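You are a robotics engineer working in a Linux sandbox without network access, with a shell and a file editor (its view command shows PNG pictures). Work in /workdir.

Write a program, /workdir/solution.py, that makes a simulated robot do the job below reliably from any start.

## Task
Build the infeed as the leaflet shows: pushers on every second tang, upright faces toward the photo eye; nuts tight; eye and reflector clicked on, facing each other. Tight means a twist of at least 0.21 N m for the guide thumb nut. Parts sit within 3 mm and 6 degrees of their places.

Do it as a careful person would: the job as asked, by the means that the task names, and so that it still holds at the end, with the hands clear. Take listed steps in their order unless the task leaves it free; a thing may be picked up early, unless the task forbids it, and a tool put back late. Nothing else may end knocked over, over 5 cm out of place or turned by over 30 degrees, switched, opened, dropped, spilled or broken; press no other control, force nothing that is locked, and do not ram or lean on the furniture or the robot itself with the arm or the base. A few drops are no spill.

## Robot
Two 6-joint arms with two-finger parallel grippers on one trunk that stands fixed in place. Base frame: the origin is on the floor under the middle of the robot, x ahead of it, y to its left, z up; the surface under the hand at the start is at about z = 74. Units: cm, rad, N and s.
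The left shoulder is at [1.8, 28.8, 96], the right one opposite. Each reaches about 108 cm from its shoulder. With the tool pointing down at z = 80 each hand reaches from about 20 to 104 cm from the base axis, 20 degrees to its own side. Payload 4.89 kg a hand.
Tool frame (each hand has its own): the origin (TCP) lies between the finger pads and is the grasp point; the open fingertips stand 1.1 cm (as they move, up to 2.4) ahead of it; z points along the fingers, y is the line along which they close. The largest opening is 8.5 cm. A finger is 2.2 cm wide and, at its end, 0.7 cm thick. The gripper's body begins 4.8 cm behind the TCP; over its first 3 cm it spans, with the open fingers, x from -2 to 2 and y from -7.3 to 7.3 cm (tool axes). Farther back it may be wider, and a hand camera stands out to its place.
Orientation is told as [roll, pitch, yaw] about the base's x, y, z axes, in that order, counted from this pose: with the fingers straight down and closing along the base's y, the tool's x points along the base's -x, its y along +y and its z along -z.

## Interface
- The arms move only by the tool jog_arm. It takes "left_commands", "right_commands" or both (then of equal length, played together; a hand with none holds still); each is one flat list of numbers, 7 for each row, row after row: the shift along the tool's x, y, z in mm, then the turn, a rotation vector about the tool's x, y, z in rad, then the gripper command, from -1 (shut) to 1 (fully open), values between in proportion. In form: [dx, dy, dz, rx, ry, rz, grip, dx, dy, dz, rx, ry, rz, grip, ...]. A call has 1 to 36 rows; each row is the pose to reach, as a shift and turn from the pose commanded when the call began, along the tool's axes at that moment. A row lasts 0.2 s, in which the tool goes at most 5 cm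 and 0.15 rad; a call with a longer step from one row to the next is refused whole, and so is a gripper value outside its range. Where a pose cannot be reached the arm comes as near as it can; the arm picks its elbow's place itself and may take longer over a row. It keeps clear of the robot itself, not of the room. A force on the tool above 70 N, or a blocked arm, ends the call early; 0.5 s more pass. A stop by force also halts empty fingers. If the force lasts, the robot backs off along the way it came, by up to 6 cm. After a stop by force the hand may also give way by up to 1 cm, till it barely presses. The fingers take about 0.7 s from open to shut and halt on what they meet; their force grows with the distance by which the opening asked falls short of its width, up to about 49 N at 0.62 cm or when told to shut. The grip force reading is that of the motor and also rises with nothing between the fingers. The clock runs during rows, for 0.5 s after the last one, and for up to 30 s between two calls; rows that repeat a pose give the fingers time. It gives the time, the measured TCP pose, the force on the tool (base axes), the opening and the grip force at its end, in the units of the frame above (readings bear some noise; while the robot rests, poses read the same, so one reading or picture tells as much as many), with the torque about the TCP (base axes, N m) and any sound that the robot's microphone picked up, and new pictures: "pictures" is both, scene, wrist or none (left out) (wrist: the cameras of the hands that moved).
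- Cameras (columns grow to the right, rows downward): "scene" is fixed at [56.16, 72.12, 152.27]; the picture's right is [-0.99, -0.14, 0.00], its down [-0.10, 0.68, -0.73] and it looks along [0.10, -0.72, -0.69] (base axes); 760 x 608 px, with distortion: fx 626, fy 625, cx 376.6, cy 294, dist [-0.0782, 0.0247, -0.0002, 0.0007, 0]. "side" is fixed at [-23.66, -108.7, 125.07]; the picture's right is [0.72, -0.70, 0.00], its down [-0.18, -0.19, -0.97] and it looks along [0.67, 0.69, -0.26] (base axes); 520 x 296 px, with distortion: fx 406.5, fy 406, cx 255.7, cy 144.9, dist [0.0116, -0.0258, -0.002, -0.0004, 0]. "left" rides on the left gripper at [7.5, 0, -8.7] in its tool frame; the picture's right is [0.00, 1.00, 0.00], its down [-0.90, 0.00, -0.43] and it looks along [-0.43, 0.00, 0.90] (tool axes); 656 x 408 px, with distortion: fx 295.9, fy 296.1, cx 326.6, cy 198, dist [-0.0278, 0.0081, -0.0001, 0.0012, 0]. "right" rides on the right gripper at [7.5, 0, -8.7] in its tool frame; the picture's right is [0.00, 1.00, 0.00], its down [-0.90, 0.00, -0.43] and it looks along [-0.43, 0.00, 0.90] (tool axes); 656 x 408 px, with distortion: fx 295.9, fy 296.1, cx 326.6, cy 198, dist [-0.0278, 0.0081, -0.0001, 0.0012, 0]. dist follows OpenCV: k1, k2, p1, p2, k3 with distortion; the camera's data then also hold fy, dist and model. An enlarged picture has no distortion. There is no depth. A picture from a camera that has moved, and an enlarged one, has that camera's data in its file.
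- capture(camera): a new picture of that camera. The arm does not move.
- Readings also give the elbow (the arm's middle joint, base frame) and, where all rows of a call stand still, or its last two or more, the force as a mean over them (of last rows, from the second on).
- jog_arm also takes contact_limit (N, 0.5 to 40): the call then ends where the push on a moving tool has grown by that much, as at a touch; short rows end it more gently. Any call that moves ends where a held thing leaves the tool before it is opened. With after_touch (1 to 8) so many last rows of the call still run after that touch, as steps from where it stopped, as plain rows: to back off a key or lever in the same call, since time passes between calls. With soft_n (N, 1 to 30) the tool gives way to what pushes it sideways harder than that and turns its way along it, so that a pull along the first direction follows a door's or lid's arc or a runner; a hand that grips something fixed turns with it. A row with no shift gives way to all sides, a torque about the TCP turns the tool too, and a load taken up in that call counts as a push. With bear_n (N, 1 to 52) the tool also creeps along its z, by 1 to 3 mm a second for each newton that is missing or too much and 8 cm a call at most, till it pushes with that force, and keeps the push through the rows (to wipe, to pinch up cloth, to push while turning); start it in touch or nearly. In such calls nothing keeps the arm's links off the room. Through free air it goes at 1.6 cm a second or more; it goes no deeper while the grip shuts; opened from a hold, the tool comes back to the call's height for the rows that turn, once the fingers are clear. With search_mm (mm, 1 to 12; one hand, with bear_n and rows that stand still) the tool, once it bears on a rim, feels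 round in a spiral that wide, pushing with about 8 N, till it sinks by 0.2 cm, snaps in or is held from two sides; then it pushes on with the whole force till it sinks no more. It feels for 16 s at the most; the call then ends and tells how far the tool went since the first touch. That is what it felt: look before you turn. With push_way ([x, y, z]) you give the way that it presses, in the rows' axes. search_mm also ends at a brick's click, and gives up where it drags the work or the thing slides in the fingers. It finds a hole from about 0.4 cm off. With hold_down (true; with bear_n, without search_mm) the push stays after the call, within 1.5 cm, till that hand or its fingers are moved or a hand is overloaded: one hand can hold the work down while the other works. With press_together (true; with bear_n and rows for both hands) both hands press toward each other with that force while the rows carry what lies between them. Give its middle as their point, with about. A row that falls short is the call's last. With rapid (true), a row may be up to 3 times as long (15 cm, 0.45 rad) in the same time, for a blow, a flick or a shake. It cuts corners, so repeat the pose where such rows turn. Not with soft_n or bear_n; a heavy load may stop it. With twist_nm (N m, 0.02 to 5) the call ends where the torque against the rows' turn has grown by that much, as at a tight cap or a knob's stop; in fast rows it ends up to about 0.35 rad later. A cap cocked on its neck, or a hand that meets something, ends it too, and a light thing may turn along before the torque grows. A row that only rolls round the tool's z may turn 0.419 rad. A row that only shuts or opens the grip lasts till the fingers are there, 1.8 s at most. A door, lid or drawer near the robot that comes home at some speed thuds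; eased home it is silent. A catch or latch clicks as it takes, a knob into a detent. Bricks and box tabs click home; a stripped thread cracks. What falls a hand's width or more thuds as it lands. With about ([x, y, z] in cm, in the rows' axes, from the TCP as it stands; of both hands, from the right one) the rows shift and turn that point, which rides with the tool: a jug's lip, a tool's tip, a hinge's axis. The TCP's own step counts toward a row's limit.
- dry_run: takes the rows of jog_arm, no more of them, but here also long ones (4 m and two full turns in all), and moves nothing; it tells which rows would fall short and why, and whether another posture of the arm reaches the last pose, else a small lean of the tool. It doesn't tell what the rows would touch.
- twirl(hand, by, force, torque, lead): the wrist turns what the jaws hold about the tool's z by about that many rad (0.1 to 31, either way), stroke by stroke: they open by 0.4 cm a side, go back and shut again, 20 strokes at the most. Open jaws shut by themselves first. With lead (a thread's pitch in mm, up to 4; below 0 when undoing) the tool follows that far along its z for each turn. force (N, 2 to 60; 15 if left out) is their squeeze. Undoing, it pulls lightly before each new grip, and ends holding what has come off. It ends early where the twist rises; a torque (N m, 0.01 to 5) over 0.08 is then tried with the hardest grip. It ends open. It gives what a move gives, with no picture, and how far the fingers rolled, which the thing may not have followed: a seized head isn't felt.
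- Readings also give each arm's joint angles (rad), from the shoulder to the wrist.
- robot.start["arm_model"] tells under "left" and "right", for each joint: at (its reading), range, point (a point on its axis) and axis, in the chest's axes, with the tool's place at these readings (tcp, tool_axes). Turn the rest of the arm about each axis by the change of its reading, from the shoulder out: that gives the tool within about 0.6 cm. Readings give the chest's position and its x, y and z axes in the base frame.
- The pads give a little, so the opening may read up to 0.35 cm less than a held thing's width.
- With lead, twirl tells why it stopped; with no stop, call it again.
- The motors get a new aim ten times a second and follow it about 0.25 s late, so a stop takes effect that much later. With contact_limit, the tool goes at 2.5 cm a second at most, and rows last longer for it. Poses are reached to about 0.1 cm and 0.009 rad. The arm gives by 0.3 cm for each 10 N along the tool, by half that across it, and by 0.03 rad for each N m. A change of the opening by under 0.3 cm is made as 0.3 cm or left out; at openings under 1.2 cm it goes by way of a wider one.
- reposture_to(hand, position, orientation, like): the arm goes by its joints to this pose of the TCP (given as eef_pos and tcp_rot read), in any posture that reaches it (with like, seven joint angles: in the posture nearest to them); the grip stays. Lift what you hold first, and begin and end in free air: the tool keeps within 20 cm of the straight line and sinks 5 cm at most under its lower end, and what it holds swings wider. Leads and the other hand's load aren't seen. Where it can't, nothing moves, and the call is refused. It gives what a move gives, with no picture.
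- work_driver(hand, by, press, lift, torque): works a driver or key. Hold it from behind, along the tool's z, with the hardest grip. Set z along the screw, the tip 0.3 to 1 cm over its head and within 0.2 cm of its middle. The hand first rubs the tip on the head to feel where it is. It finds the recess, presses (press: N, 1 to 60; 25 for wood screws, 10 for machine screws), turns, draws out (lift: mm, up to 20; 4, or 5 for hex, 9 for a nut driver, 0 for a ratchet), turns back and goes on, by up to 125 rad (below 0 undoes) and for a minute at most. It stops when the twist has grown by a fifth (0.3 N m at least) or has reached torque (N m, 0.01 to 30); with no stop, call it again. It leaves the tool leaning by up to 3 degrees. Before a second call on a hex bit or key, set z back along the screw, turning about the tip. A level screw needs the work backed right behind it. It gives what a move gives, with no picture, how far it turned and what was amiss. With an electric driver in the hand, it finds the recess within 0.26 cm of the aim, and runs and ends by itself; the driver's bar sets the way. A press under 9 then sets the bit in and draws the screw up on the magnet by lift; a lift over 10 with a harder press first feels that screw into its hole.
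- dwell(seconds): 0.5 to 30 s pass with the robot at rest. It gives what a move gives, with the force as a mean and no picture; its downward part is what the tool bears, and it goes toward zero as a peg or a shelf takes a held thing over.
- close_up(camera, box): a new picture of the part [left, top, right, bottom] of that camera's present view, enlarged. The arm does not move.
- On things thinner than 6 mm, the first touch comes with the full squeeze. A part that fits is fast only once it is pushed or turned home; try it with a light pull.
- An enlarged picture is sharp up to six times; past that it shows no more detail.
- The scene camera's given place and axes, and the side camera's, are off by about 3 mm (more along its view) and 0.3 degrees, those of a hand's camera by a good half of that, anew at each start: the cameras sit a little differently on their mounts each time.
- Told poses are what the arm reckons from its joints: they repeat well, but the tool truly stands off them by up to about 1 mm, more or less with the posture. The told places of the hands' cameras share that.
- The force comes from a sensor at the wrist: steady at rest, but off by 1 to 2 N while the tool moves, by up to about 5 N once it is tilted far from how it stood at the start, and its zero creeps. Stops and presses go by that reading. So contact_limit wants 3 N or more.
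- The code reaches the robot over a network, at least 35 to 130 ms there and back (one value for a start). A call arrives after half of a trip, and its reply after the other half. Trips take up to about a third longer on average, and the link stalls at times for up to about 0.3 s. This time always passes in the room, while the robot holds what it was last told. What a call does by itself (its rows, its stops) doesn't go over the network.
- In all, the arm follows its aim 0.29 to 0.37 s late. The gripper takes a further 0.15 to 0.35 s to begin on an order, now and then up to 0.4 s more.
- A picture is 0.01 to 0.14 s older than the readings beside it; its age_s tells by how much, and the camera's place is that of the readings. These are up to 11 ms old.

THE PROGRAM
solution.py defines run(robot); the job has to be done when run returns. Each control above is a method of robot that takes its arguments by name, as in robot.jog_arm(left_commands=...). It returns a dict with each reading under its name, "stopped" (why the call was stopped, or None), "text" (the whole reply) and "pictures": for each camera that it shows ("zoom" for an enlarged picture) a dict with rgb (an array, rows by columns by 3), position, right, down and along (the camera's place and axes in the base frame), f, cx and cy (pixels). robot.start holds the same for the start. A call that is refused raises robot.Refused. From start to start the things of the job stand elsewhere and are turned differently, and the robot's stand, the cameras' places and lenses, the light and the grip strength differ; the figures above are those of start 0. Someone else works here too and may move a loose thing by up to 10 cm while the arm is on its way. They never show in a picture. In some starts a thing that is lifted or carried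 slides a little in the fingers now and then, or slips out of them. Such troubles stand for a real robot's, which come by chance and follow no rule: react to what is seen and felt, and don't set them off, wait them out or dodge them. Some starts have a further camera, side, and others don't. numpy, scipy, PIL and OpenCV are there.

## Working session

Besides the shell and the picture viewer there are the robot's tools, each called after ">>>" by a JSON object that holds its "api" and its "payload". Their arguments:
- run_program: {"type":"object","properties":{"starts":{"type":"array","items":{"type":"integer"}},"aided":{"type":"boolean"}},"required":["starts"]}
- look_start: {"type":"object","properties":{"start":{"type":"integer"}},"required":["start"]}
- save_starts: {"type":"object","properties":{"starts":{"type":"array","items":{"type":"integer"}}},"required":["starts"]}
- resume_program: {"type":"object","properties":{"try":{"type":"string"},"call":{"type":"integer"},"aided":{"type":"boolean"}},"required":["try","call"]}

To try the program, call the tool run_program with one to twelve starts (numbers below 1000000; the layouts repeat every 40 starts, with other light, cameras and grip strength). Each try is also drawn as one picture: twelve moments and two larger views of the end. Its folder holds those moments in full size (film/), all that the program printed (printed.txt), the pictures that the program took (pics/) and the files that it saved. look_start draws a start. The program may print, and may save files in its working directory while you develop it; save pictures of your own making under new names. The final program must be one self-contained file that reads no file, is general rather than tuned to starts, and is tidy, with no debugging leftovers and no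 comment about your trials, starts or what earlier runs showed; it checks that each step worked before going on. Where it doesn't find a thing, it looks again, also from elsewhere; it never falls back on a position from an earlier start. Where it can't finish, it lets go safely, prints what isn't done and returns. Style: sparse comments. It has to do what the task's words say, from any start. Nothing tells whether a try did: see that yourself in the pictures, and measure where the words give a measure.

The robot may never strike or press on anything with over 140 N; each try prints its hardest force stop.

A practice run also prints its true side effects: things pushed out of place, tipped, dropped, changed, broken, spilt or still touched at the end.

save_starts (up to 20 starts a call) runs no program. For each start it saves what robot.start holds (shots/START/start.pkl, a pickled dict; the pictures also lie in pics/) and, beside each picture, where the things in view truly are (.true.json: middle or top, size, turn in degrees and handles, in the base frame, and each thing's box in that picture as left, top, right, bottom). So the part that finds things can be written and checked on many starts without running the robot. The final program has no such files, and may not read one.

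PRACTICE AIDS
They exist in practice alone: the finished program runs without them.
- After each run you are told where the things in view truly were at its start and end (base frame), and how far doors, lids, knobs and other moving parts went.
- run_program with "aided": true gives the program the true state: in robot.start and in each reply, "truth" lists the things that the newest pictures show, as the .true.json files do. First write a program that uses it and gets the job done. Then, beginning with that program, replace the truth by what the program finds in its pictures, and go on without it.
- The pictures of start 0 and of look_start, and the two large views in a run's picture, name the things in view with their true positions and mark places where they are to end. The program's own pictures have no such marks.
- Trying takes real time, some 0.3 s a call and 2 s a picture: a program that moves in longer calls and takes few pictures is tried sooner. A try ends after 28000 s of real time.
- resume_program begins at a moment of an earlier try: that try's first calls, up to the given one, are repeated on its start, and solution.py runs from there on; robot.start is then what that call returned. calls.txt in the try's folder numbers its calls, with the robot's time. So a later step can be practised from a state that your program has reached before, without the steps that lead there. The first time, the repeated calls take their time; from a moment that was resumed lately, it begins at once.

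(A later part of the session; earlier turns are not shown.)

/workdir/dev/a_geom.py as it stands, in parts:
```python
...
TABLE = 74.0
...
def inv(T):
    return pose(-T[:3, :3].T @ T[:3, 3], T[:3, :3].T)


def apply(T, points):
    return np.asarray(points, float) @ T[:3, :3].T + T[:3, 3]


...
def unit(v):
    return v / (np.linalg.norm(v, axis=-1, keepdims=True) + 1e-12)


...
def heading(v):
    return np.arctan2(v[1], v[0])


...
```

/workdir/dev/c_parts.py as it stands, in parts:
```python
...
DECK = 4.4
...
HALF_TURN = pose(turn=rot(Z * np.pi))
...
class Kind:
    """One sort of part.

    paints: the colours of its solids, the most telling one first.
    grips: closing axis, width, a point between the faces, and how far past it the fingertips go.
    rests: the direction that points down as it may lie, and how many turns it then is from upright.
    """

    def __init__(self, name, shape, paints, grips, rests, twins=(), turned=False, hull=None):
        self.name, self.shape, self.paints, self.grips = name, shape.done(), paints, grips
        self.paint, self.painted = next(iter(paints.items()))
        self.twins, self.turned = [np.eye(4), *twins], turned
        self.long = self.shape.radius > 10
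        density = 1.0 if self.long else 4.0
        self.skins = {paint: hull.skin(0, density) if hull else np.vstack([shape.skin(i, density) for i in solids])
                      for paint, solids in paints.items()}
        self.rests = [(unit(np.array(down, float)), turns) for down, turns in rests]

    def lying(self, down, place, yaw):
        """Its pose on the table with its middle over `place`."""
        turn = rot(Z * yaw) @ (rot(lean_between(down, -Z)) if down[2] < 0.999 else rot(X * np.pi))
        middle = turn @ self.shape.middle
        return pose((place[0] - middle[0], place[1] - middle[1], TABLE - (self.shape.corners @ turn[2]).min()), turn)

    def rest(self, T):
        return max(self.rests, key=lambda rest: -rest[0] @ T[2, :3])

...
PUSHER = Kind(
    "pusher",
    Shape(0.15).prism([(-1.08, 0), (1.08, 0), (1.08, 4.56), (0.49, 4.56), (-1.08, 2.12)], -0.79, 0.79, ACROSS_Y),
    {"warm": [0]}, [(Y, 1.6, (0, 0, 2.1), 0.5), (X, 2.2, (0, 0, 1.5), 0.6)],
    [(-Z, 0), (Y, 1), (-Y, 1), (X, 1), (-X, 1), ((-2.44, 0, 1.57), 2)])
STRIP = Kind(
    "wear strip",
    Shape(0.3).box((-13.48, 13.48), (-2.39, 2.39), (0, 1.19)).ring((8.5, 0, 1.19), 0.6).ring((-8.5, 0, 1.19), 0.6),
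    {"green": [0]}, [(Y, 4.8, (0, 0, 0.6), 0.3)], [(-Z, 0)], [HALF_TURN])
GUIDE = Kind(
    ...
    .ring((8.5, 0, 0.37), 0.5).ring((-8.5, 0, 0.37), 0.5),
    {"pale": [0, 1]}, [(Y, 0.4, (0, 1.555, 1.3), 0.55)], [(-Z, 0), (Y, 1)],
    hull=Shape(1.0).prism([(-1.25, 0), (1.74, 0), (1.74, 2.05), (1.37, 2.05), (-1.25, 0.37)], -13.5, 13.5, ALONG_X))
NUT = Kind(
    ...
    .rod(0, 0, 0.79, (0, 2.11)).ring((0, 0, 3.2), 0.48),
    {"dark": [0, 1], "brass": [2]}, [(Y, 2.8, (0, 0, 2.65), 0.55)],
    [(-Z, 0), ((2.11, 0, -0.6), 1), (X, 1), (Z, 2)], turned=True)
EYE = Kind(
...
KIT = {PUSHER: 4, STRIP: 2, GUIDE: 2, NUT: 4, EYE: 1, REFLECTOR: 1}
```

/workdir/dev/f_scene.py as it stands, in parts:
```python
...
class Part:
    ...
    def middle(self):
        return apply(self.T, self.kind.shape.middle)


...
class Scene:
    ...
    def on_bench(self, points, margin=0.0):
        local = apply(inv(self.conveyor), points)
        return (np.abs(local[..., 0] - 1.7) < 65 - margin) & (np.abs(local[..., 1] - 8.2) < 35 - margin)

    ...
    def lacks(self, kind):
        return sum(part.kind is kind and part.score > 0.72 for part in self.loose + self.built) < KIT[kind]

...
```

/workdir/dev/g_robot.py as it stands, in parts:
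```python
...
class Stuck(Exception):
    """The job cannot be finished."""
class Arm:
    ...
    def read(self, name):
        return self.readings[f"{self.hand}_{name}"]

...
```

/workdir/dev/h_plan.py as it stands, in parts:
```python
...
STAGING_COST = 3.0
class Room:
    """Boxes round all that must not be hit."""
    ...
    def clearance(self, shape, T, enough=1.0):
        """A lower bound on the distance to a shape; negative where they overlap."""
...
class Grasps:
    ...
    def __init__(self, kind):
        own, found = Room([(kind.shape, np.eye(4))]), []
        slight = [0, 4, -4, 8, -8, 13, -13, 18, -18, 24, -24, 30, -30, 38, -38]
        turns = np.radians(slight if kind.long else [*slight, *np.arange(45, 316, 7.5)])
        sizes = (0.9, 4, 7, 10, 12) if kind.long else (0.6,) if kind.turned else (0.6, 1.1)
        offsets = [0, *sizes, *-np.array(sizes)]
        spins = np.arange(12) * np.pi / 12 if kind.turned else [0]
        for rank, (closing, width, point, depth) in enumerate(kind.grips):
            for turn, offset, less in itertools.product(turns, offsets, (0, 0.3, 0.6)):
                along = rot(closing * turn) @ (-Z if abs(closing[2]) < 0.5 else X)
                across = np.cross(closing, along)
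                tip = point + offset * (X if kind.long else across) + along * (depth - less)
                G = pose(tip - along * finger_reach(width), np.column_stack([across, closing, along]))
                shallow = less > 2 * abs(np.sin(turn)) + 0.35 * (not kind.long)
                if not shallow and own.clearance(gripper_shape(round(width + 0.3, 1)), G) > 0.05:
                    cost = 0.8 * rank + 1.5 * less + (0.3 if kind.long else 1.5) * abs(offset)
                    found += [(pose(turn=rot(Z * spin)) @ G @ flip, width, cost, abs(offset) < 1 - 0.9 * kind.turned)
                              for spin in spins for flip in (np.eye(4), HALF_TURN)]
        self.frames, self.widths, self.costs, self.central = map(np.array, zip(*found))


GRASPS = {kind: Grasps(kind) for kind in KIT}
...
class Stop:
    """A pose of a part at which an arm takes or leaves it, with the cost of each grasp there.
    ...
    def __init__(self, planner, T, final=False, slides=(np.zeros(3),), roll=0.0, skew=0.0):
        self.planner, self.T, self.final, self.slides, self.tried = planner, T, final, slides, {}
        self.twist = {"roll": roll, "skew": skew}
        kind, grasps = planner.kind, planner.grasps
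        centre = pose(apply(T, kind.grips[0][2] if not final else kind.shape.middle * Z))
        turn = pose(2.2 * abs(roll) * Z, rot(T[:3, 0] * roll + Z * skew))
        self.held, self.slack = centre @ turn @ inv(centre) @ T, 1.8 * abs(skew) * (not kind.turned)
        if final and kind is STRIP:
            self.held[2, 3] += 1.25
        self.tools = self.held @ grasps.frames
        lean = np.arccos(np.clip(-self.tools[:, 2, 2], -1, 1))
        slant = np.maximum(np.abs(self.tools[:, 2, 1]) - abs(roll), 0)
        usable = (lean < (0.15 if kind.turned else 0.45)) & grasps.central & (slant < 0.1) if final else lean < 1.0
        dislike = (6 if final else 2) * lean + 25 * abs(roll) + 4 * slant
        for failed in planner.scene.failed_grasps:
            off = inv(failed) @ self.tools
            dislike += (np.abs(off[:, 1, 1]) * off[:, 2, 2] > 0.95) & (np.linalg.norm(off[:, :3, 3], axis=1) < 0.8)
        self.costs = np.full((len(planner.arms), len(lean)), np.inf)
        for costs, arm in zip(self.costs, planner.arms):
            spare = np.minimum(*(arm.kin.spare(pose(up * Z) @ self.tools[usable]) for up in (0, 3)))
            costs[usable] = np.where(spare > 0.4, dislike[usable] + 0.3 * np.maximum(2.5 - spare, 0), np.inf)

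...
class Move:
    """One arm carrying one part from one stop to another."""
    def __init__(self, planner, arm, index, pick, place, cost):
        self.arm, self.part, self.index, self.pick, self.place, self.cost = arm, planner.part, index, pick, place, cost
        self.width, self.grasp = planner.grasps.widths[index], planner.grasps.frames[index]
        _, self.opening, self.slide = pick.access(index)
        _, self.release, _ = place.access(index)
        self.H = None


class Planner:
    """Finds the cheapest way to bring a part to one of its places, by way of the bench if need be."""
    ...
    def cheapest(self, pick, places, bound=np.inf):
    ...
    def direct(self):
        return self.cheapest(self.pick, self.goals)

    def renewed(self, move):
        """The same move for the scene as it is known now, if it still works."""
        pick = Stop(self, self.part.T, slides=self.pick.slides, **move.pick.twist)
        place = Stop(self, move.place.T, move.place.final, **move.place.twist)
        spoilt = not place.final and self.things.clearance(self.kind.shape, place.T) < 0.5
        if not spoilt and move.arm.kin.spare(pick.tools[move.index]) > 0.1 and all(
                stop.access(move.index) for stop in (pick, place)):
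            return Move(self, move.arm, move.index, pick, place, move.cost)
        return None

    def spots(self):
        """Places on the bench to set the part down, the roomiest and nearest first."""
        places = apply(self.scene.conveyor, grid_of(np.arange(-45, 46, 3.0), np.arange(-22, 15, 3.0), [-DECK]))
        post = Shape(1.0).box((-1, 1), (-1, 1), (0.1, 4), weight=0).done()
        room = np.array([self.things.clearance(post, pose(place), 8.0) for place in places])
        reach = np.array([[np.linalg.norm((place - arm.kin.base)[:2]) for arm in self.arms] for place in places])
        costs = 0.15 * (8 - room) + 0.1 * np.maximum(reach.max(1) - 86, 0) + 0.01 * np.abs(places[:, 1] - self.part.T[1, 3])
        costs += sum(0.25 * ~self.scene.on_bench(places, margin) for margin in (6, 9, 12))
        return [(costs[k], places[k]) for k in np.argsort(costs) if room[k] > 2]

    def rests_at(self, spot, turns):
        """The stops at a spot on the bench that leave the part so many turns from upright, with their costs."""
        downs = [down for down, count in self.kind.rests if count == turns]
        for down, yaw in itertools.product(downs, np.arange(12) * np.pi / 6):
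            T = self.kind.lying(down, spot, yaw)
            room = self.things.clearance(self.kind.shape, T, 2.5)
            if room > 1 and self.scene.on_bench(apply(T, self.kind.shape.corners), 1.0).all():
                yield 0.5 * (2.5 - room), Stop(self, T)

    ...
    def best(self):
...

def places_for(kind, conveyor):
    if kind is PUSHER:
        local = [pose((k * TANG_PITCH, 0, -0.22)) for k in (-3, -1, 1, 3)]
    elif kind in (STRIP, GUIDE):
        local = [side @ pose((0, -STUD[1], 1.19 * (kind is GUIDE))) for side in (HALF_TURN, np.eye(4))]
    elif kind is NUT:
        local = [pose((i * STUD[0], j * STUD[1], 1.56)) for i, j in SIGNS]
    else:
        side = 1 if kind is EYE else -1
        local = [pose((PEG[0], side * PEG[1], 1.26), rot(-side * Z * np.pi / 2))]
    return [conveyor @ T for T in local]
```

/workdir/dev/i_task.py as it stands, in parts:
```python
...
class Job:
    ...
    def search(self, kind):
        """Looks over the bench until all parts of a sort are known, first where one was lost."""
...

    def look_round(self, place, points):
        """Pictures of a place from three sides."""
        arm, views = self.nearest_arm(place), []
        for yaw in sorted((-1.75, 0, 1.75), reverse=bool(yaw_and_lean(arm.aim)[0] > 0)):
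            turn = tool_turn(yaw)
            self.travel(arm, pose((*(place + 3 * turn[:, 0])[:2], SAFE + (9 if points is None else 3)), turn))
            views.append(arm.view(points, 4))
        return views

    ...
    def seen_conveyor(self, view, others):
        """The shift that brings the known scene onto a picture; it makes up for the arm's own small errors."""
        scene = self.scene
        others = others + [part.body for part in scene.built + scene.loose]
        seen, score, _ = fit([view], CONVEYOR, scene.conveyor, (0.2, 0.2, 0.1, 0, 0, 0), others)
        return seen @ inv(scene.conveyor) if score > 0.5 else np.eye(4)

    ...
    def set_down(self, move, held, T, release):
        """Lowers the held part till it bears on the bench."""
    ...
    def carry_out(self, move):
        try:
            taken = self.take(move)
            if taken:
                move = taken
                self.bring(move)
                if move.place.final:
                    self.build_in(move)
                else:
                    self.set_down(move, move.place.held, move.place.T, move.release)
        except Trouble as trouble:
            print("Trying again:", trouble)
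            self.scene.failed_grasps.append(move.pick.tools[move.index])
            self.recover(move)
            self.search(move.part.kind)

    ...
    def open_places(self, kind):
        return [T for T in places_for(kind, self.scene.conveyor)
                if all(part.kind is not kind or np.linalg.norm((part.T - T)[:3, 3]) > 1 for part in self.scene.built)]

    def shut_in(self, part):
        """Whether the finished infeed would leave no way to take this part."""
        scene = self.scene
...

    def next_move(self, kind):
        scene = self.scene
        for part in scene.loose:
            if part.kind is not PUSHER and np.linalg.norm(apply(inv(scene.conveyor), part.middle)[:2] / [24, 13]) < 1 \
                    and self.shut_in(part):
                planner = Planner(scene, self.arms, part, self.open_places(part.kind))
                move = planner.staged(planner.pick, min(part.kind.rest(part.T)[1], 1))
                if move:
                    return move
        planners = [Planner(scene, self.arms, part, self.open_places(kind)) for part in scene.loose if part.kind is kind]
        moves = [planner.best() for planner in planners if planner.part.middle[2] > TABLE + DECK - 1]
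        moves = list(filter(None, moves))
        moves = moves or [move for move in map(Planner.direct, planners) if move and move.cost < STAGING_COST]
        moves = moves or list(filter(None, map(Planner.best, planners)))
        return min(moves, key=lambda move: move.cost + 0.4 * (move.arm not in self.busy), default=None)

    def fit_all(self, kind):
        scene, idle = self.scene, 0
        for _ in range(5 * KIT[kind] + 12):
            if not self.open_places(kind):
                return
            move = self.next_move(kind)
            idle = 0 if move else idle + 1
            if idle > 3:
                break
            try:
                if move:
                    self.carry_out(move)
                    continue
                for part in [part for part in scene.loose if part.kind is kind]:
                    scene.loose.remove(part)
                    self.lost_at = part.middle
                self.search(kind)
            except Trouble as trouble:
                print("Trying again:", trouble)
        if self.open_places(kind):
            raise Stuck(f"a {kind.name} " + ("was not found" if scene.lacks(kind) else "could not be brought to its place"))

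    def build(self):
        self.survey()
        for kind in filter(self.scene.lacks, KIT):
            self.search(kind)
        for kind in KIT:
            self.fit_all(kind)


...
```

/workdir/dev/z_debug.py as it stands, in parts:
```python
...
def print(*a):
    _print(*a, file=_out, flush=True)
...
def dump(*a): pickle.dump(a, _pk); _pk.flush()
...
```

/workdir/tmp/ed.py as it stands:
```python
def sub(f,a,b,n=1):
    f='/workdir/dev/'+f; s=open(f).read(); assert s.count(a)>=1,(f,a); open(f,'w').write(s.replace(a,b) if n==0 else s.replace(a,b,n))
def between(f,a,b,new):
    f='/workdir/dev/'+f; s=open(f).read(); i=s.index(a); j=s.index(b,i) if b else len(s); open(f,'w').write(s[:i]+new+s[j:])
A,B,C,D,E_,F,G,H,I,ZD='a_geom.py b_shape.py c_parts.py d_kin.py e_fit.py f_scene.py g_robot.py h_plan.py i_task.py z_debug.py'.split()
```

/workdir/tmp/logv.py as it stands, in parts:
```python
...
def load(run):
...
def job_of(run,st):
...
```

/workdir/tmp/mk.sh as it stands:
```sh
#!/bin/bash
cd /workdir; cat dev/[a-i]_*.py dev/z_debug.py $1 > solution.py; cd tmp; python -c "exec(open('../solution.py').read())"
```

```bash
cd /workdir/tmp && cat > mc_eval.py <<'EOF'
# usage: mc_eval.py all|fail [part of parts]
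import sys,collections; A=sys.argv[1:]; __name__='m'
exec(open('/workdir/tmp/logv.py').read())
cases=pickle.load(open('mc.pkl','rb'))
def chain(c,verbose=False):
    j=job_of(c['run'],c['st']); sc=j.scene; kind=KN[c['kind']]; part=Part(kind,c['T'],1.0); sc.loose.append(part); steps=[]
    if part.middle[2]<70: return 'floor',steps
    for _ in range(6):
        P=Planner(sc,j.arms,part,j.open_places(kind)); m=P.best()
        if not m: 
            n=hasattr(P,'nudge') and P.nudge()
            if not n: return 'noplan',steps
            steps.append('nudge'); part.T=n.result; continue
        steps.append(f"w{m.width}")
        if m.place.final: return 'ok',steps
        part.T=m.place.T
    return 'loop',steps
def describe(i):
    c=cases[i]; kind=KN[c['kind']]; L=inv(c['st']['conveyor'])@c['T']; mid=apply(L,kind.shape.middle)
    return f"{i} {c['kind'][-6:]} at {mid.round(1)} down {-c['T'][2,:3].round(1)} xaxis {L[:3,0].round(1)} built {len(c['st']['built'])}"
if A and A[0] in('all','fail'):
    k,n=int(A[1]),int(A[2]); f=f'mc_res{k}.pkl'
    res=pickle.load(open(f,'rb')) if A[0]=='fail' else {}
    for i in range(k,len(cases),n):
        if A[0]=='fail' and res[i][0] in('ok','floor'): continue
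        t=time.process_time(); res[i]=(*chain(cases[i]),time.process_time()-t); pickle.dump(res,open(f,'wb'))
elif A and A[0]=='show':
    res={}; [res.update(pickle.load(open(f'mc_res{k}.pkl','rb'))) for k in (0,1)]
    tab=collections.defaultdict(collections.Counter)
    for i,r in res.items(): tab[cases[i]['kind']][r[0]]+=1
    for k,v in tab.items(): print(k,dict(v))
    print('time',np.percentile([r[2] for r in res.values()],[50,90,99,100]))
    for i in sorted(res,key=lambda i:(cases[i]['kind'],i)):
        if res[i][0] in A[1:]: print(describe(i),res[i][1],f'{res[i][2]:.0f}s')
EOF
export OMP_NUM_THREADS=1 OPENBLAS_NUM_THREADS=1; (timeout 3000 python mc_eval.py all 0 2 & timeout 3000 python mc_eval.py all 1 2; wait); python mc_eval.py show noplan loop
```

```text
Still running in the background as job /tmp/bash_jobs.1000/cce3437c59e8 (pid 6006).
```

```bash
cd /workdir/tmp && python mc_eval.py show noplan loop | cut -c1-170
```

```text
pusher {'ok': 226, 'noplan': 22, 'floor': 1}
wear strip {'ok': 131, 'noplan': 7}
side guide {'ok': 106, 'noplan': 26}
thumb nut {'ok': 251, 'noplan': 35, 'floor': 12}
photo eye {'ok': 95, 'floor': 1}
reflector {'ok': 75, 'floor': 3}
time [ 0.43  3.08 58.71 72.46]
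5 pusher at [ 5.6 -8.3 -2.1] down [ 0.  0. -1.] xaxis [-0.6 -0.8 -0. ] built 0 [] 2s
12 pusher at [-1.9  0.4  1.3] down [0.7 0.7 0. ] xaxis [ 0.6 -0.3 -0.7] built 2 [] 1s
96 pusher at [-7.3 -7.2 -3.4] down [ 0.   1.  -0.1] xaxis [ 0.1  1.  -0. ] built 0 [] 1s
101 pusher at [-5.5  0.1  0.7] down [-0.9  0.   0.4] xaxis [-0.   0.4  0.9] built 0 [] 0s
105 pusher at [ 0.4 -9.8 -3.3] down [ 1.  0. -0.] xaxis [ 0.  0. -1.] built 1 [] 1s
112 pusher at [-6.1 -0.1  0.7] down [-0.9  0.   0.4] xaxis [-0.   0.4  0.9] built 2 [] 3s
219 pusher at [-2.1 -7.9 -3.3] down [ 1.  0. -0.] xaxis [-0.  0. -1.] built 1 [] 1s
356 pusher at [ 7.  -7.7 -3.6] down [ 0. -1. -0.] xaxis [ 0.1  1.  -0. ] built 1 [] 1s
366 pusher at [-0.3 -8.1 -3.6] down [-0. -1. -0.] xaxis [0.1 1.  0. ] built 3 [] 1s
370 pusher at [-7.1  1.6  1.1] down [ 1. -0. -0.] xaxis [ 0.  0. -1.] built 3 [] 0s
476 pusher at [-7.6  1.7  0.8] down [ 0.  1. -0.] xaxis [ 0. -1. -0.] built 3 [] 1s
477 pusher at [8.6 1.9 0.8] down [ 0.  1. -0.] xaxis [-0.3  1.  -0. ] built 3 [] 1s
479 pusher at [-0.2  2.2  0.8] down [0. 1. 0.] xaxis [ 0.2 -1.  -0. ] built 3 [] 1s
488 pusher at [-8.1 -1.8  1.1] down [ 1. -0. -0.] xaxis [ 0. -0. -1.] built 3 [] 1s
582 pusher at [-5.7 -9.1 -3.6] down [-0.8 -0.   0.5] xaxis [0.  0.5 0.8] built 0 [] 1s
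697 pusher at [ 4.8 -7.4 -2. ] down [-0.7 -0.5 -0.6] xaxis [-0.3 -0.6  0.7] built 0 [] 1s
717 pusher at [ 4.3 -7.6 -2. ] down [ 0.7 -0.  -0.8] xaxis [ 0.7  0.3 -0.7] built 3 [] 2s
792 pusher at [-3.6 -6.9 -3.6] down [-0.8 -0.   0.5] xaxis [0.5 0.  0.8] built 2 [] 1s
803 pusher at [-0.5 -7.1 -3.6] down [ 0. -1. -0.] xaxis [-0.3 -1.  -0. ] built 3 [] 1s
940 pusher at [-8.1  2.   0.8] down [-0.8  0.   0.5] xaxis [-0.5  0.2  0.8] built 3 [] 1s
1040 pusher at [-7.4 -8.6 -3.3] down [ 1.  0. -0.] xaxis [ 0. -0. -1.] built 1 [] 1s
1054 pusher at [ 8.4 -2.   0.8] down [ 0. -1.  0.] xaxis [-0.4  0.9 -0. ] built 3 [] 1s
38  guide at [ 0.1 -2.4  3.4] down [ 0.   0.9 -0.5] xaxis [ 1.  0. -0.] built 6 [] 1s
47  guide at [15.1  2.   2.6] down [-0.2  1.   0.2] xaxis [-0.7  0.7  0.2] built 7 [] 0s
134  guide at [ 7.4 -8.  -3.6] down [-0.  -0.2  1. ] xaxis [ 1. -0.  0.] built 6 [] 0s
137  guide at [12.8 -2.6  2.7] down [-0.  1. -0.] xaxis [0.7 0.7 0. ] built 6 [] 0s
140  guide at [-0.   2.6  3.4] down [ 0.   0.7 -0.7] xaxis [-1.  0. -0.] built 7 [] 3s
252  guide at [ 10.2 -10.5  -4.1] down [ 0.  -0.5  0.8] xaxis [ 1. -0. -0.] built 6 [] 0s
264  guide at [29.8 -4.1 -1.5] down [-0.2 -0.5  0.8] xaxis [-1.  -0.   0.2] built 7 [] 0s
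265  guide at [31.4  6.8 -4.1] down [-0.  -0.5  0.8] xaxis [-1.  -0.3  0. ] built 7 [] 0s
270  guide at [ 13.2 -13.4  -4.1] down [ 0.  -0.5  0.8] xaxis [-1.  -0.1 -0. ] built 7 [] 0s
277  guide at [ 4.9 -2.9  4.1] down [-0.   0.9 -0.5] xaxis [-1. -0.  0.] built 7 [] 3s
278  guide at [ 12.1 -10.9  -2.9] down [-0.  1. -0.] xaxis [-1.   0.1  0. ] built 7 [] 0s
280  guide at [-0.5  5.5  2. ] down [-0.  -0.8  0.6] xaxis [-1.  -0.2  0. ] built 7 [] 0s
398  guide at [8.2 1.2 2.4] down [ 0.  -1.   0.3] xaxis [-0.6  0.8 -0. ] built 6 [] 0s
402  guide at [19.  -9.9 -4.1] down [-0.  -0.5  0.8] xaxis [0.6 0.8 0. ] built 7 [] 0s
403  guide at [ 0.9 -9.5 -2.3] down [-0. -1. -0.] xaxis [1.  0.1 0. ] built 7 [] 0s
506  guide at [ 7.3 -5.4  2.9] down [-0.1  1.   0.2] xaxis [-0.8  0.6  0.1] built 6 [] 0s
508  guide at [14.7 -6.7  2.2] down [-0.4  0.9 -0.3] xaxis [-0.7  0.6  0.4] built 6 [] 2s
517  guide at [19.9 -6.  -2.9] down [-0.  1. -0.] xaxis [0.7 0.7 0. ] built 7 [] 0s
519  guide at [-0.1 -2.5  3.4] down [-0.   0.8 -0.6] xaxis [ 1. -0.  0.] built 7 [] 3s
626  guide at [10.5 -7.   2.5] down [-0.4  0.9  0. ] xaxis [-0.5  0.8  0.4] built 6 [] 1s
630  guide at [13.6 -2.9  1.5] down [ 0.  -0.6  0.8] xaxis [ 0.7  0.7 -0. ] built 7 [] 0s
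743  guide at [7.5 0.9 4.1] down [ 0.2  1.  -0.2] xaxis [-0.8  0.6 -0.2] built 7 [] 1s
817  guide at [ 9.3 -1.9  2.7] down [-0.  1. -0.] xaxis [-0.7  0.7  0. ] built 6 [] 0s
818  guide at [10.4 -4.2  2.1] down [-0.  -0.1  1. ] xaxis [-0.6  0.8  0. ] built 6 [] 0s
972  guide at [22.9  4.4 -4.1] down [ 0.  -0.5  0.8] xaxis [ 0.2  1.  -0. ] built 7 [] 0s
1072  guide at [24.4 -3.5 -2.3] down [ 0.1 -0.3  1. ] xaxis [ 0.3  0.9 -0.1] built 6 [] 0s
50 mb nut at [ 2.1 -7.6 -3.2] down [ 1.   0.  -0.3] xaxis [ 0.3  0.1 -1. ] built 8 [] 0s
69 mb nut at [ 1.6  9.8 -2.8] down [0. 0. 1.] xaxis [ 0.3  1.  -0. ] built 11 [] 68s
70 mb nut at [-3.6 10.9 -2.8] down [ 0. -0.  1.] xaxis [-1.  -0.1 -0. ] built 11 [] 68s
147 mb nut at [ 14.3 -13.8  -2.8] down [0. 0. 1.] xaxis [ 1.   0.1 -0. ] built 8 [] 69s
151 mb nut at [-6.1 -0.   2.9] down [ 1.  -0.   0.2] xaxis [-0.  -0.2 -1. ] built 9 [] 0s
153 mb nut at [-6.  -0.4  2.6] down [ 0.7 -0.   0.7] xaxis [ 0.5 -0.5 -0.7] built 9 [] 5s
164 mb nut at [ 6.4 -0.1  1.5] down [ 0.5 -0.  -0.9] xaxis [ 0.8 -0.3 -0.5] built 11 [] 1s
165 mb nut at [ 4.5 17.8 -2.8] down [ 0. -0.  1.] xaxis [-0.8  0.6 -0. ] built 11 [] 66s
295 mb nut at [14.7 11.3 -3.2] down [ 1.  -0.  -0.3] xaxis [-0.3  0.1 -1. ] built 10 [] 0s
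296 mb nut at [ 8.8 -0.2  2.5] down [ 1.   0.  -0.1] xaxis [-0.1 -0.  -1. ] built 10 [] 0s
298 mb nut at [ 8.7 -0.2  2.2] down [ 0.9 -0.  -0.5] xaxis [-0.5 -0.  -0.9] built 10 [] 0s
305 mb nut at [20.8  1.9 -3.2] down [ 1.  -0.  -0.3] xaxis [-0.2  0.2 -1. ] built 10 [] 0s
306 mb nut at [11.4  4.   2.7] down [ 1.   0.  -0.3] xaxis [-0.2 -0.1 -1. ] built 11 [] 0s
310 mb nut at [19.5  6.7 -3.2] down [ 1.  -0.  -0.3] xaxis [-0.2  0.2 -1. ] built 11 [] 0s
409 mb nut at [ 4.4 -8.2 -3.2] down [ 1.  -0.  -0.3] xaxis [ 0.2  0.2 -1. ] built 8 [] 0s
411 mb nut at [-3.1 -7.2 -2.8] down [ 0. -0.  1.] xaxis [-0.9  0.4 -0. ] built 8 [] 72s
413 mb nut at [-4.3 -7.6 -2.8] down [0. 0. 1.] xaxis [-0.9 -0.5 -0. ] built 8 [] 71s
414 mb nut at [ 0.6 -7.4 -3.2] down [ 1.  -0.  -0.3] xaxis [-0.2 -0.1 -1. ] built 9 [] 0s
417 mb nut at [ 3.9 -7.2 -3.2] down [ 1.  -0.  -0.3] xaxis [-0.3 -0.  -1. ] built 9 [] 0s
422 mb nut at [ 2.4 -7.2 -3.2] down [ 1.  -0.  -0.3] xaxis [ 0.3 -0.1 -1. ] built 10 [] 0s
431 mb nut at [ 8.6 13.6 -3.2] down [ 1.  -0.  -0.3] xaxis [-0.3  0.  -1. ] built 11 [] 0s
525 mb nut at [ 6.7  9.1 -2.8] down [0. 0. 1.] xaxis [-1.  -0.1 -0. ] built 8 [] 67s
526 mb nut at [ 7.5 11.1 -2.8] down [0. 0. 1.] xaxis [ 1.   0.3 -0. ] built 8 [] 67s
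551 mb nut at [-5.3  7.  -3.2] down [ 1.   0.  -0.3] xaxis [-0.2  0.1 -1. ] built 11 [] 0s
638 mb nut at [ 8.7 -0.4  2.6] down [ 1. -0. -0.] xaxis [-0.  0. -1.] built 8 [] 0s
653 mb nut at [-5.7  7.1 -3.2] down [ 1.   0.  -0.3] xaxis [-0.3  0.1 -1. ] built 9 [] 0s
654 mb nut at [ 8.4 -0.2  2.6] down [ 0.6  0.  -0.8] xaxis [ 0.1  0.8 -0.6] built 10 [] 0s
657 mb nut at [15.5 14.7 -2.8] down [0. 0. 1.] xaxis [ 0.7  0.7 -0. ] built 10 [] 71s
661 mb nut at [-6.1  8.2 -2.8] down [0. 0. 1.] xaxis [-0.2 -1.  -0. ] built 11 [] 71s
762 mb nut at [7.8 0.2 2.6] down [ 0.6  0.  -0.8] xaxis [ 0.2 -0.8 -0.6] built 11 [] 1s
764 mb nut at [ 6.7 14.1 -3.2] down [ 1.   0.  -0.3] xaxis [-0.2 -0.1 -1. ] built 11 [] 0s
773 mb nut at [ 9.3 -0.1  2.5] down [ 0.3 -0.  -0.9] xaxis [ 0.9 -0.1 -0.3] built 11 [] 1s
988 mb nut at [ 7.4 -7.9 -3.2] down [ 1.  -0.  -0.2] xaxis [ 0.2  0.1 -1. ] built 9 [] 0s
1026 mb nut at [ -5.6 -12.9  -3.2] down [ 1.   0.  -0.3] xaxis [-0.3  0.1 -1. ] built 0 [] 0s
1088 mb nut at [  6.6 -10.6  -3.2] down [ 1.  -0.  -0.3] xaxis [ 0.3  0.  -1. ] built 9 [] 0s
129  strip at [ 0.6 11.8 -2.3] down [ 0.   0.7 -0.7] xaxis [-1.  0. -0.] built 5 [] 0s
238  strip at [-2.7 12.5 -2.2] down [ 0.   0.8 -0.6] xaxis [-1. -0. -0.] built 4 [] 0s
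394  strip at [ 1.5 -8.1 -1.4] down [-0. -1. -0.] xaxis [1.  0.1 0. ] built 5 [] 0s
731  strip at [-17.9  -3.8  -2.5] down [-0.  -0.6 -0.8] xaxis [ 0.4 -0.9  0. ] built 5 [] 0s
807  strip at [-2.6  8.1 -2.3] down [-0.  -0.7 -0.7] xaxis [-1.  0.  0.] built 4 [] 0s
942  strip at [-17.1   5.3  -1.2] down [-0.1 -0.9 -0.4] xaxis [-0.8 -0.6  0.1] built 4 [] 0s
1058  strip at [-2.2 -8.7 -1.4] down [-0.1 -0.4 -0.9] xaxis [-1.   0.   0.1] built 4 [] 0s
```

```bash
cd /workdir/tmp && sleep 120; pgrep -f mc_eval; cat > mc_why.py <<'EOF'
import sys; sys.argv=sys.argv[:1]
exec(open('/workdir/tmp/mc_eval.py').read())
res={}; [res.update(pickle.load(open(f'mc_res{k}.pkl','rb'))) for k in (0,1)]
tab=collections.defaultdict(list)
for i,r in sorted(res.items()):
    if r[0] in('ok','floor'): continue
    c=cases[i]; j=job_of(c['run'],c['st']); sc=j.scene; kind=KN[c['kind']]; part=Part(kind,c['T'],1.0)
    def pk():
        P=Planner(sc,j.arms,part); return P.cheapest(P.pick,[P.pick]) is not None
    why='pickable' if pk() else None
    if not why:
        sc.loose=[]; why='neighbours' if pk() else 'blocked'
    tab[(kind.name,why,'on' if part.middle[2]>77.6 else 'bench')].append(i)
for k in sorted(tab): print(k,tab[k])
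print(len(res))
EOF
python mc_why.py
```

```text
6011
6012
('pusher', 'blocked', 'bench') [96, 219, 356, 366, 717, 792, 803]
('pusher', 'blocked', 'on') [12, 101, 112, 370, 476, 477, 479, 488, 940, 1054]
('pusher', 'neighbours', 'bench') [5, 105, 582, 697, 917, 1040]
('side guide', 'blocked', 'bench') [134, 252, 264, 265, 270, 278, 402, 403, 517, 972, 973, 1072]
('side guide', 'blocked', 'on') [38, 47, 137, 140, 277, 280, 398, 506, 508, 519, 626, 630, 743, 817, 818, 967]
('thumb nut', 'blocked', 'bench') [50, 295, 310, 409, 414, 417, 422, 431, 551, 653, 764, 863, 988, 1031]
('thumb nut', 'blocked', 'on') [151, 153, 164, 296, 298, 306, 638, 654, 762, 773, 861, 981]
('thumb nut', 'neighbours', 'bench') [305, 979, 983, 989, 1026, 1088]
('thumb nut', 'pickable', 'bench') [69, 70, 147, 165, 411, 413, 525, 526, 657, 661, 1027]
('wear strip', 'blocked', 'bench') [129, 238, 394, 731, 807, 942, 1058]
1082
```

```bash
cd /workdir/tmp && pkill -f mc_eval; cat > e1.py <<'EOF'
exec(open('/workdir/tmp/ed.py').read())
sub(C,'''    rests: the direction that points down as it may lie, and how many turns it then is from upright.
''','''    rests: the direction that points down as it may lie, and how many turns it then is from upright.
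    tips: directions that may point down when it is let go to fall flat.
''')
sub(C,'twins=(), turned=False, hull=None):','twins=(), tips=(), turned=False, hull=None):')
sub(C,'self.twins, self.turned = [np.eye(4), *twins], turned','self.twins, self.tips, self.turned = [np.eye(4), *twins], [unit(np.array(down)) for down in tips], turned')
sub(C,'(X, 2.2, (0, 0, 1.5), 0.6)],','(X, 2.2, (0, 0, 1.5), 0.6), (Z, 4.6, (0.6, 0, 2.28), 0.6)],')
sub(C,'''{"green": [0]}, [(Y, 4.8, (0, 0, 0.6), 0.3)], [(-Z, 0)], [HALF_TURN])''','''{"green": [0]}, [(Y, 4.8, (0, 0, 0.6), 0.3), (Z, 1.2, (0, -1.7, 0.6), 0.55), (-Z, 1.2, (0, 1.7, 0.6), 0.55)],
    [(-Z, 0)], [HALF_TURN], [(0, 1.3, -1), (0, -1.3, -1)])''')
sub(C,'''[(Y, 0.4, (0, 1.555, 1.3), 0.55)], [(-Z, 0), (Y, 1)],
    hull''','''[(Y, 0.4, (0, 1.555, 1.3), 0.55), (Z, 0.4, (0, -0.5, 0.185), 0.55)], [(-Z, 0), (Y, 1)],
    tips=[(0, 1, -1)], hull''')
sub(C,'''[(Y, 2.8, (0, 0, 2.65), 0.55)],
''','''[(Y, 2.8, (0, 0, 2.65), 0.55), (Z, 3.2, (0, 0, 1.6), 0.6), (Y, 1.6, (0, 0, 0.8), 0.5)],
''')
sub(H,'''        spins = np.arange(12) * np.pi / 12 if kind.turned else [0]
        for rank, (closing, width, point, depth) in enumerate(kind.grips):
''','''        for rank, (closing, width, point, depth) in enumerate(kind.grips):
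            spins = np.arange(12) * np.pi / 12 if kind.turned and closing is Y else [0]
''')
sub(H,'(-Z if abs(closing[2]) < 0.5 else X)','(np.cross(closing, X) if kind.long else X if closing[2] else -Z)')
sub(H,'1.8 * abs(skew) * (not kind.turned)','1.8 * abs(skew)')
between(H,'    def rests_at(self','\n\ndef places_for','''    def stops_at(self, spot, downs):
        """The stops at a spot on the bench with one of these directions pointing down, and their costs."""
        for down, yaw in itertools.product(downs, np.arange(12) * np.pi / 6):
            T = self.kind.lying(down, spot, yaw)
            room = self.things.clearance(self.kind.shape, T, 2.5)
            if room > 1 and self.scene.on_bench(apply(T, self.kind.shape.corners), 1.0).all():
                yield 0.5 * (2.5 - room), Stop(self, T)

    def staged(self, pick, turns):
        """A move to the bench that leaves the part so many turns from upright, and from where it can go on."""
        downs, next_downs = ([down for down, count in self.kind.rests if count == n] for n in (turns, turns - 1))
        best, bound, since = None, np.inf, 0
        for extra, spot in self.spots[:60 if self.kind.long else 8] if self.cheapest(pick, [pick]) else ():
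            onward = [stop for _, stop in self.stops_at(spot, next_downs)] if turns else self.goals
            for cost, between in self.stops_at(spot, downs) if onward else ():
                cost += extra + STAGING_COST
                first = self.cheapest(pick, [between], bound - cost)
                second = first and self.cheapest(between, onward, bound - cost - first.cost)
                if second:
                    first.cost += cost + second.cost
                    best, bound = first, first.cost
            since += best is not None
            if since > (12 if self.kind.long else 5):
                break
        return best

    def toppled(self, pick):
        """A move to the open bench, where the part is left to settle as it will."""
        for downs in (self.kind.tips, [-pick.T[2, :3]]) if self.cheapest(pick, [pick]) else ():
            for _, spot in self.spots[:30 if self.kind.long else 4]:
                stops = [stop for cost, stop in self.stops_at(spot, downs) if cost < 0.2]
                move = stops and self.cheapest(pick, stops)
                if move:
                    move.steady = False
                    return move
        return None

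    def aside(self):
        """A move to the bench that brings the part nearer to upright, or at least into the open."""
        twist = "roll" if self.kind.long else "skew"
        picks = [Stop(self, self.part.T, slides=self.pick.slides, **{twist: sign * angle})
                 for angle in (0.12, 0.22, 0.33, 0.5) for sign in (1, -1) if self.kind is not STRIP]
        ways = [functools.partial(self.staged, turns=turns) for turns in range(self.kind.rest(self.part.T)[1] + 1)]
        moves = (way(pick) for group in (ways, [self.toppled]) for pick in [self.pick] + picks for way in group)
        return next(filter(None, moves), None)

    def best(self):
        move = self.direct()
        if move and move.cost > STAGING_COST:
            return min(move, self.staged(self.pick, 0) or move, key=lambda move: move.cost)
        return move or self.aside()
''')
sub(H,'''    def spots(self):''','''    @functools.cached_property
    def spots(self):''')
sub(H,'''        self.H = None
''','''        self.H, self.steady = None, True
''')
sub(H,'''            return Move(self, move.arm, move.index, pick, place, move.cost)
''','''            return Move(self, move.arm, move.index, pick, place, move.cost)
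''')
EOF
python e1.py; ./mk.sh; python - <<'EOF'
import sys; __name__='m'
exec(open('/workdir/tmp/logv.py').read())
print({k.name:(len(g.costs),dict(zip(*np.unique(g.widths,return_counts=True)))) for k,g in GRASPS.items()})
EOF
cat > mc.sh <<'EOF'
#!/bin/bash
cd /workdir/tmp; export OMP_NUM_THREADS=1 OPENBLAS_NUM_THREADS=1; (timeout ${2:-560} python mc_eval.py $1 0 2 & timeout ${2:-560} python mc_eval.py $1 1 2; wait); python mc_eval.py show noplan loop | cut -c1-150
EOF
chmod +x mc.sh; sed -i "s/if A\[0\]=='fail' and res\[i\]\[0\] in/if A[0]=='fail' and res.get(i,['x'])[0] in/" mc_eval.py; ./mc.sh fail
```

```text
{'pusher': (4560, {np.float64(1.6): np.int64(1520), np.float64(2.2): np.int64(1520), np.float64(4.6): np.int64(1520)}), 'wear strip': (2178, {np.float64(1.2): np.int64(1452), np.float64(4.8): np.int64(726)}), 'side guide': (1276, {np.float64(0.4): np.int64(1276)}), 'thumb nut': (16944, {np.float64(1.6): np.int64(5088), np.float64(2.8): np.int64(10944), np.float64(3.2): np.int64(912)}), 'photo eye': (4560, {np.float64(2.4): np.int64(1520), np.float64(3.6): np.int64(3040)}), 'reflector': (4560, {np.float64(2.15): np.int64(1520), np.float64(2.4): np.int64(1520), np.float64(3.6): np.int64(1520)})}
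pusher {'ok': 277, 'noplan': 9, 'floor': 2}
wear strip {'ok': 148, 'noplan': 5, 'loop': 3}
side guide {'ok': 129, 'noplan': 15}
thumb nut {'ok': 304, 'noplan': 14, 'floor': 12}
photo eye {'ok': 113, 'floor': 1}
reflector {'ok': 93, 'floor': 3}
time [ 0.57  5.36 13.64 57.9 ]
5 pusher at [ 5.6 -8.3 -2.1] down [ 0.  0. -1.] xaxis [-0.6 -0.8 -0. ] built 0 [] 2s
96 pusher at [-7.3 -7.2 -3.4] down [ 0.   1.  -0.1] xaxis [ 0.1  1.  -0. ] built 0 [] 1s
101 pusher at [-5.5  0.1  0.7] down [-0.9  0.   0.4] xaxis [-0.   0.4  0.9] built 0 [] 1s
105 pusher at [ 0.4 -9.8 -3.3] down [ 1.  0. -0.] xaxis [ 0.  0. -1.] built 1 [] 1s
356 pusher at [ 7.  -7.7 -3.6] down [ 0. -1. -0.] xaxis [ 0.1  1.  -0. ] built 1 [] 1s
582 pusher at [-5.7 -9.1 -3.6] down [-0.8 -0.   0.5] xaxis [0.  0.5 0.8] built 0 [] 1s
792 pusher at [-3.6 -6.9 -3.6] down [-0.8 -0.   0.5] xaxis [0.5 0.  0.8] built 2 [] 1s
940 pusher at [-8.1  2.   0.8] down [-0.8  0.   0.5] xaxis [-0.5  0.2  0.8] built 3 [] 1s
1040 pusher at [-7.4 -8.6 -3.3] down [ 1.  0. -0.] xaxis [ 0. -0. -1.] built 1 [] 1s
134  guide at [ 7.4 -8.  -3.6] down [-0.  -0.2  1. ] xaxis [ 1. -0.  0.] built 6 [] 0s
252  guide at [ 10.2 -10.5  -4.1] down [ 0.  -0.5  0.8] xaxis [ 1. -0. -0.] built 6 [] 0s
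264  guide at [29.8 -4.1 -1.5] down [-0.2 -0.5  0.8] xaxis [-1.  -0.   0.2] built 7 [] 0s
265  guide at [31.4  6.8 -4.1] down [-0.  -0.5  0.8] xaxis [-1.  -0.3  0. ] built 7 [] 0s
270  guide at [ 13.2 -13.4  -4.1] down [ 0.  -0.5  0.8] xaxis [-1.  -0.1 -0. ] built 7 [] 0s
280  guide at [-0.5  5.5  2. ] down [-0.  -0.8  0.6] xaxis [-1.  -0.2  0. ] built 7 [] 0s
398  guide at [8.2 1.2 2.4] down [ 0.  -1.   0.3] xaxis [-0.6  0.8 -0. ] built 6 [] 0s
402  guide at [19.  -9.9 -4.1] down [-0.  -0.5  0.8] xaxis [0.6 0.8 0. ] built 7 [] 0s
403  guide at [ 0.9 -9.5 -2.3] down [-0. -1. -0.] xaxis [1.  0.1 0. ] built 7 [] 0s
630  guide at [13.6 -2.9  1.5] down [ 0.  -0.6  0.8] xaxis [ 0.7  0.7 -0. ] built 7 [] 0s
818  guide at [10.4 -4.2  2.1] down [-0.  -0.1  1. ] xaxis [-0.6  0.8  0. ] built 6 [] 0s
967  guide at [16.4 -0.5  1.2] down [ 0.2 -0.9  0.3] xaxis [ 0.7 -0.7 -0.2] built 6 [] 0s
972  guide at [22.9  4.4 -4.1] down [ 0.  -0.5  0.8] xaxis [ 0.2  1.  -0. ] built 7 [] 0s
973  guide at [20.   4.  -4.1] down [ 0.  -0.5  0.8] xaxis [-0.1  1.  -0. ] built 7 [] 0s
1072  guide at [24.4 -3.5 -2.3] down [ 0.1 -0.3  1. ] xaxis [ 0.3  0.9 -0.1] built 6 [] 0s
151 mb nut at [-6.1 -0.   2.9] down [ 1.  -0.   0.2] xaxis [-0.  -0.2 -1. ] built 9 [] 4s
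153 mb nut at [-6.  -0.4  2.6] down [ 0.7 -0.   0.7] xaxis [ 0.5 -0.5 -0.7] built 9 [] 8s
164 mb nut at [ 6.4 -0.1  1.5] down [ 0.5 -0.  -0.9] xaxis [ 0.8 -0.3 -0.5] built 11 [] 6s
296 mb nut at [ 8.8 -0.2  2.5] down [ 1.   0.  -0.1] xaxis [-0.1 -0.  -1. ] built 10 [] 4s
298 mb nut at [ 8.7 -0.2  2.2] down [ 0.9 -0.  -0.5] xaxis [-0.5 -0.  -0.9] built 10 [] 5s
414 mb nut at [ 0.6 -7.4 -3.2] down [ 1.  -0.  -0.3] xaxis [-0.2 -0.1 -1. ] built 9 [] 3s
638 mb nut at [ 8.7 -0.4  2.6] down [ 1. -0. -0.] xaxis [-0.  0. -1.] built 8 [] 4s
653 mb nut at [-5.7  7.1 -3.2] down [ 1.   0.  -0.3] xaxis [-0.3  0.1 -1. ] built 9 [] 3s
654 mb nut at [ 8.4 -0.2  2.6] down [ 0.6  0.  -0.8] xaxis [ 0.1  0.8 -0.6] built 10 [] 4s
762 mb nut at [7.8 0.2 2.6] down [ 0.6  0.  -0.8] xaxis [ 0.2 -0.8 -0.6] built 11 [] 6s
979 mb nut at [ 8.3 -7.2 -2.8] down [ 0. -0.  1.] xaxis [ 0. -1. -0.] built 8 [] 9s
981 mb nut at [ 7.5 -0.2  2. ] down [ 1.   0.  -0.1] xaxis [-0.1  0.  -1. ] built 8 [] 4s
988 mb nut at [ 7.4 -7.9 -3.2] down [ 1.  -0.  -0.2] xaxis [ 0.2  0.1 -1. ] built 9 [] 4s
1095 mb nut at [-6.5 -0.2  2.5] down [ 0.5  0.  -0.9] xaxis [ 0.   0.9 -0.5] built 10 [] 3s
129  strip at [ 0.6 11.8 -2.3] down [ 0.   0.7 -0.7] xaxis [-1.  0. -0.] built 5 [] 0s
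238  strip at [-2.7 12.5 -2.2] down [ 0.   0.8 -0.6] xaxis [-1. -0. -0.] built 4 [] 0s
394  strip at [ 1.5 -8.1 -1.4] down [-0. -1. -0.] xaxis [1.  0.1 0. ] built 5 ['w1.2', 'w1.2', 'w1.2', 'w1.2', 'w1.2', 'w1.2'] 3s
731  strip at [-17.9  -3.8  -2.5] down [-0.  -0.6 -0.8] xaxis [ 0.4 -0.9  0. ] built 5 ['w1.2', 'w1.2', 'w1.2', 'w1.2', 'w1.2', 'w1.2'] 5s
807  strip at [-2.6  8.1 -2.3] down [-0.  -0.7 -0.7] xaxis [-1.  0.  0.] built 4 [] 0s
942  strip at [-17.1   5.3  -1.2] down [-0.1 -0.9 -0.4] xaxis [-0.8 -0.6  0.1] built 4 ['w1.2', 'w1.2', 'w1.2', 'w1.2', 'w1.2', 'w1.2'] 3s
1058  strip at [-2.2 -8.7 -1.4] down [-0.1 -0.4 -0.9] xaxis [-1.   0.   0.1] built 4 [] 0s
1065  strip at [ 0.1  9.8 -3.2] down [ 0.   0.1 -1. ] xaxis [ 1.  0. -0.] built 5 [] 0s
```

```bash
cd /workdir/tmp && cat > e1.py <<'EOF'
exec(open('/workdir/tmp/ed.py').read())
sub(H,'''        self.H, self.steady = None, True
''','''        self.H = None
''')
sub(H,'''                    move.steady = False
''','')
sub(I,'''                    self.set_down(move, move.place.held, move.place.T, move.release)
        except''','''                    self.set_down(move, move.place.held, move.place.T, move.release)
                    if move.part.kind.rest(move.part.T)[0] @ move.part.T[2, :3] > -0.99:
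                        self.find_again(move.part)
        except''')
sub(I,'''    def look_round(self''','''    def find_again(self, part):
        self.scene.loose.remove(part)
        self.lost_at = part.middle
        self.search(part.kind)

    def look_round(self''')
between(I,'    def next_move(self','    def build(self','''    def next_move(self, kind):
        """The best move for a part of this sort, or for one that has to go out of the way first."""
        scene = self.scene
        planners = [Planner(scene, self.arms, part, self.open_places(part.kind)) for part in scene.loose if part.kind is kind]

        def aside(parts):
            moves = (Planner(scene, self.arms, part, self.open_places(part.kind)).aside() for part in parts)
            return next(filter(None, moves), None)

        def cheapest(moves, limit=np.inf):
            moves = [move for move in moves if move and move.cost < limit]
            return min(moves, key=lambda move: move.cost + 0.4 * (move.arm not in self.busy), default=None)

        return (aside(part for part in scene.loose if part.kind is not PUSHER and self.shut_in(part))
                or cheapest(planner.best() for planner in planners if planner.part.middle[2] > TABLE + DECK - 1)
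                or cheapest(map(Planner.direct, planners), STAGING_COST)
                or cheapest(map(Planner.best, planners))
                or aside(part for part in scene.loose if part.kind is not kind and any(
                    Room([part.body]).clearance(*planner.part.body, 7) < 7 for planner in planners)))

    def fit_all(self, kind):
        scene, idle = self.scene, 0
        for _ in range(5 * KIT[kind] + 12):
            if not self.open_places(kind) or idle > 3:
                break
            move = self.next_move(kind)
            idle = 0 if move else idle + 1
            known = [part for part in scene.loose if part.kind is kind]
            try:
                if move:
                    self.carry_out(move)
                elif known:
                    self.find_again(known[idle % len(known)])
                else:
                    self.search(kind)
            except Trouble as trouble:
                print("Trying again:", trouble)
        if self.open_places(kind):
            raise Stuck(f"a {kind.name} " + ("was not found" if scene.lacks(kind) else "could not be brought to its place"))

''')
sub(I,'''        scene = self.scene
        finished = [''','''        scene = self.scene
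        if np.linalg.norm(apply(inv(scene.conveyor), part.middle)[:2] / [24, 13]) > 1:
            return False
        finished = [''')
EOF
python e1.py; ./mk.sh; python - <<'EOF'
s=open('mc_eval.py').read()
a=s.index('    for _ in range(6):'); b=s.index("    return 'loop'")
s=s[:a]+'''    for _ in range(8):
        P=Planner(sc,j.arms,part,j.open_places(kind)); m=P.best()
        if not m:
            sc.loose=[p for p in sc.loose if p.kind is not kind or p is part]; m=j.next_move(kind)
            if not m: return 'noplan',steps
        steps.append(f"w{m.width}"+('' if m.part is part else 'other'))
        if m.place.final: return 'ok',steps
        k=m.part.kind; T=m.place.T; m.part.T=T
        if k.rest(T)[0]@T[2,:3]>-0.99: m.part.T=k.lying(k.rest(T)[0],m.part.middle,heading(T[:,0])); steps.append('topple')
'''+s[b:]
open('mc_eval.py','w').write(s)
EOF
./mc.sh fail | grep -v "guide at\|nut at"
```

```text
pusher {'ok': 280, 'noplan': 4, 'loop': 2, 'floor': 2}
wear strip {'ok': 151, 'noplan': 4, 'loop': 1}
side guide {'ok': 129, 'noplan': 13, 'loop': 2}
thumb nut {'ok': 307, 'noplan': 11, 'floor': 12}
photo eye {'ok': 113, 'floor': 1}
reflector {'ok': 93, 'floor': 3}
time [ 0.61  5.68 22.91 57.9 ]
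96 pusher at [-7.3 -7.2 -3.4] down [ 0.   1.  -0.1] xaxis [ 0.1  1.  -0. ] built 0 [] 2s
101 pusher at [-5.5  0.1  0.7] down [-0.9  0.   0.4] xaxis [-0.   0.4  0.9] built 0 [] 2s
356 pusher at [ 7.  -7.7 -3.6] down [ 0. -1. -0.] xaxis [ 0.1  1.  -0. ] built 1 ['w2.8other', 'w2.8other', 'w2.8other', 'w2.8other', 'w2.8other', 'w2
792 pusher at [-3.6 -6.9 -3.6] down [-0.8 -0.   0.5] xaxis [0.5 0.  0.8] built 2 [] 2s
940 pusher at [-8.1  2.   0.8] down [-0.8  0.   0.5] xaxis [-0.5  0.2  0.8] built 3 ['w2.8other'] 8s
1040 pusher at [-7.4 -8.6 -3.3] down [ 1.  0. -0.] xaxis [ 0. -0. -1.] built 1 ['w2.8other', 'w2.8other', 'w2.8other', 'w2.8other', 'w2.8other', 'w2.8
129  strip at [ 0.6 11.8 -2.3] down [ 0.   0.7 -0.7] xaxis [-1.  0. -0.] built 5 ['w2.8other'] 2s
238  strip at [-2.7 12.5 -2.2] down [ 0.   0.8 -0.6] xaxis [-1. -0. -0.] built 4 [] 0s
807  strip at [-2.6  8.1 -2.3] down [-0.  -0.7 -0.7] xaxis [-1.  0.  0.] built 4 ['w2.8other'] 2s
1058  strip at [-2.2 -8.7 -1.4] down [-0.1 -0.4 -0.9] xaxis [-1.   0.   0.1] built 4 ['w2.8other', 'w2.8other', 'w2.8other', 'w2.8other', 'w2.8other',
1065  strip at [ 0.1  9.8 -3.2] down [ 0.   0.1 -1. ] xaxis [ 1.  0. -0.] built 5 [] 0s
```

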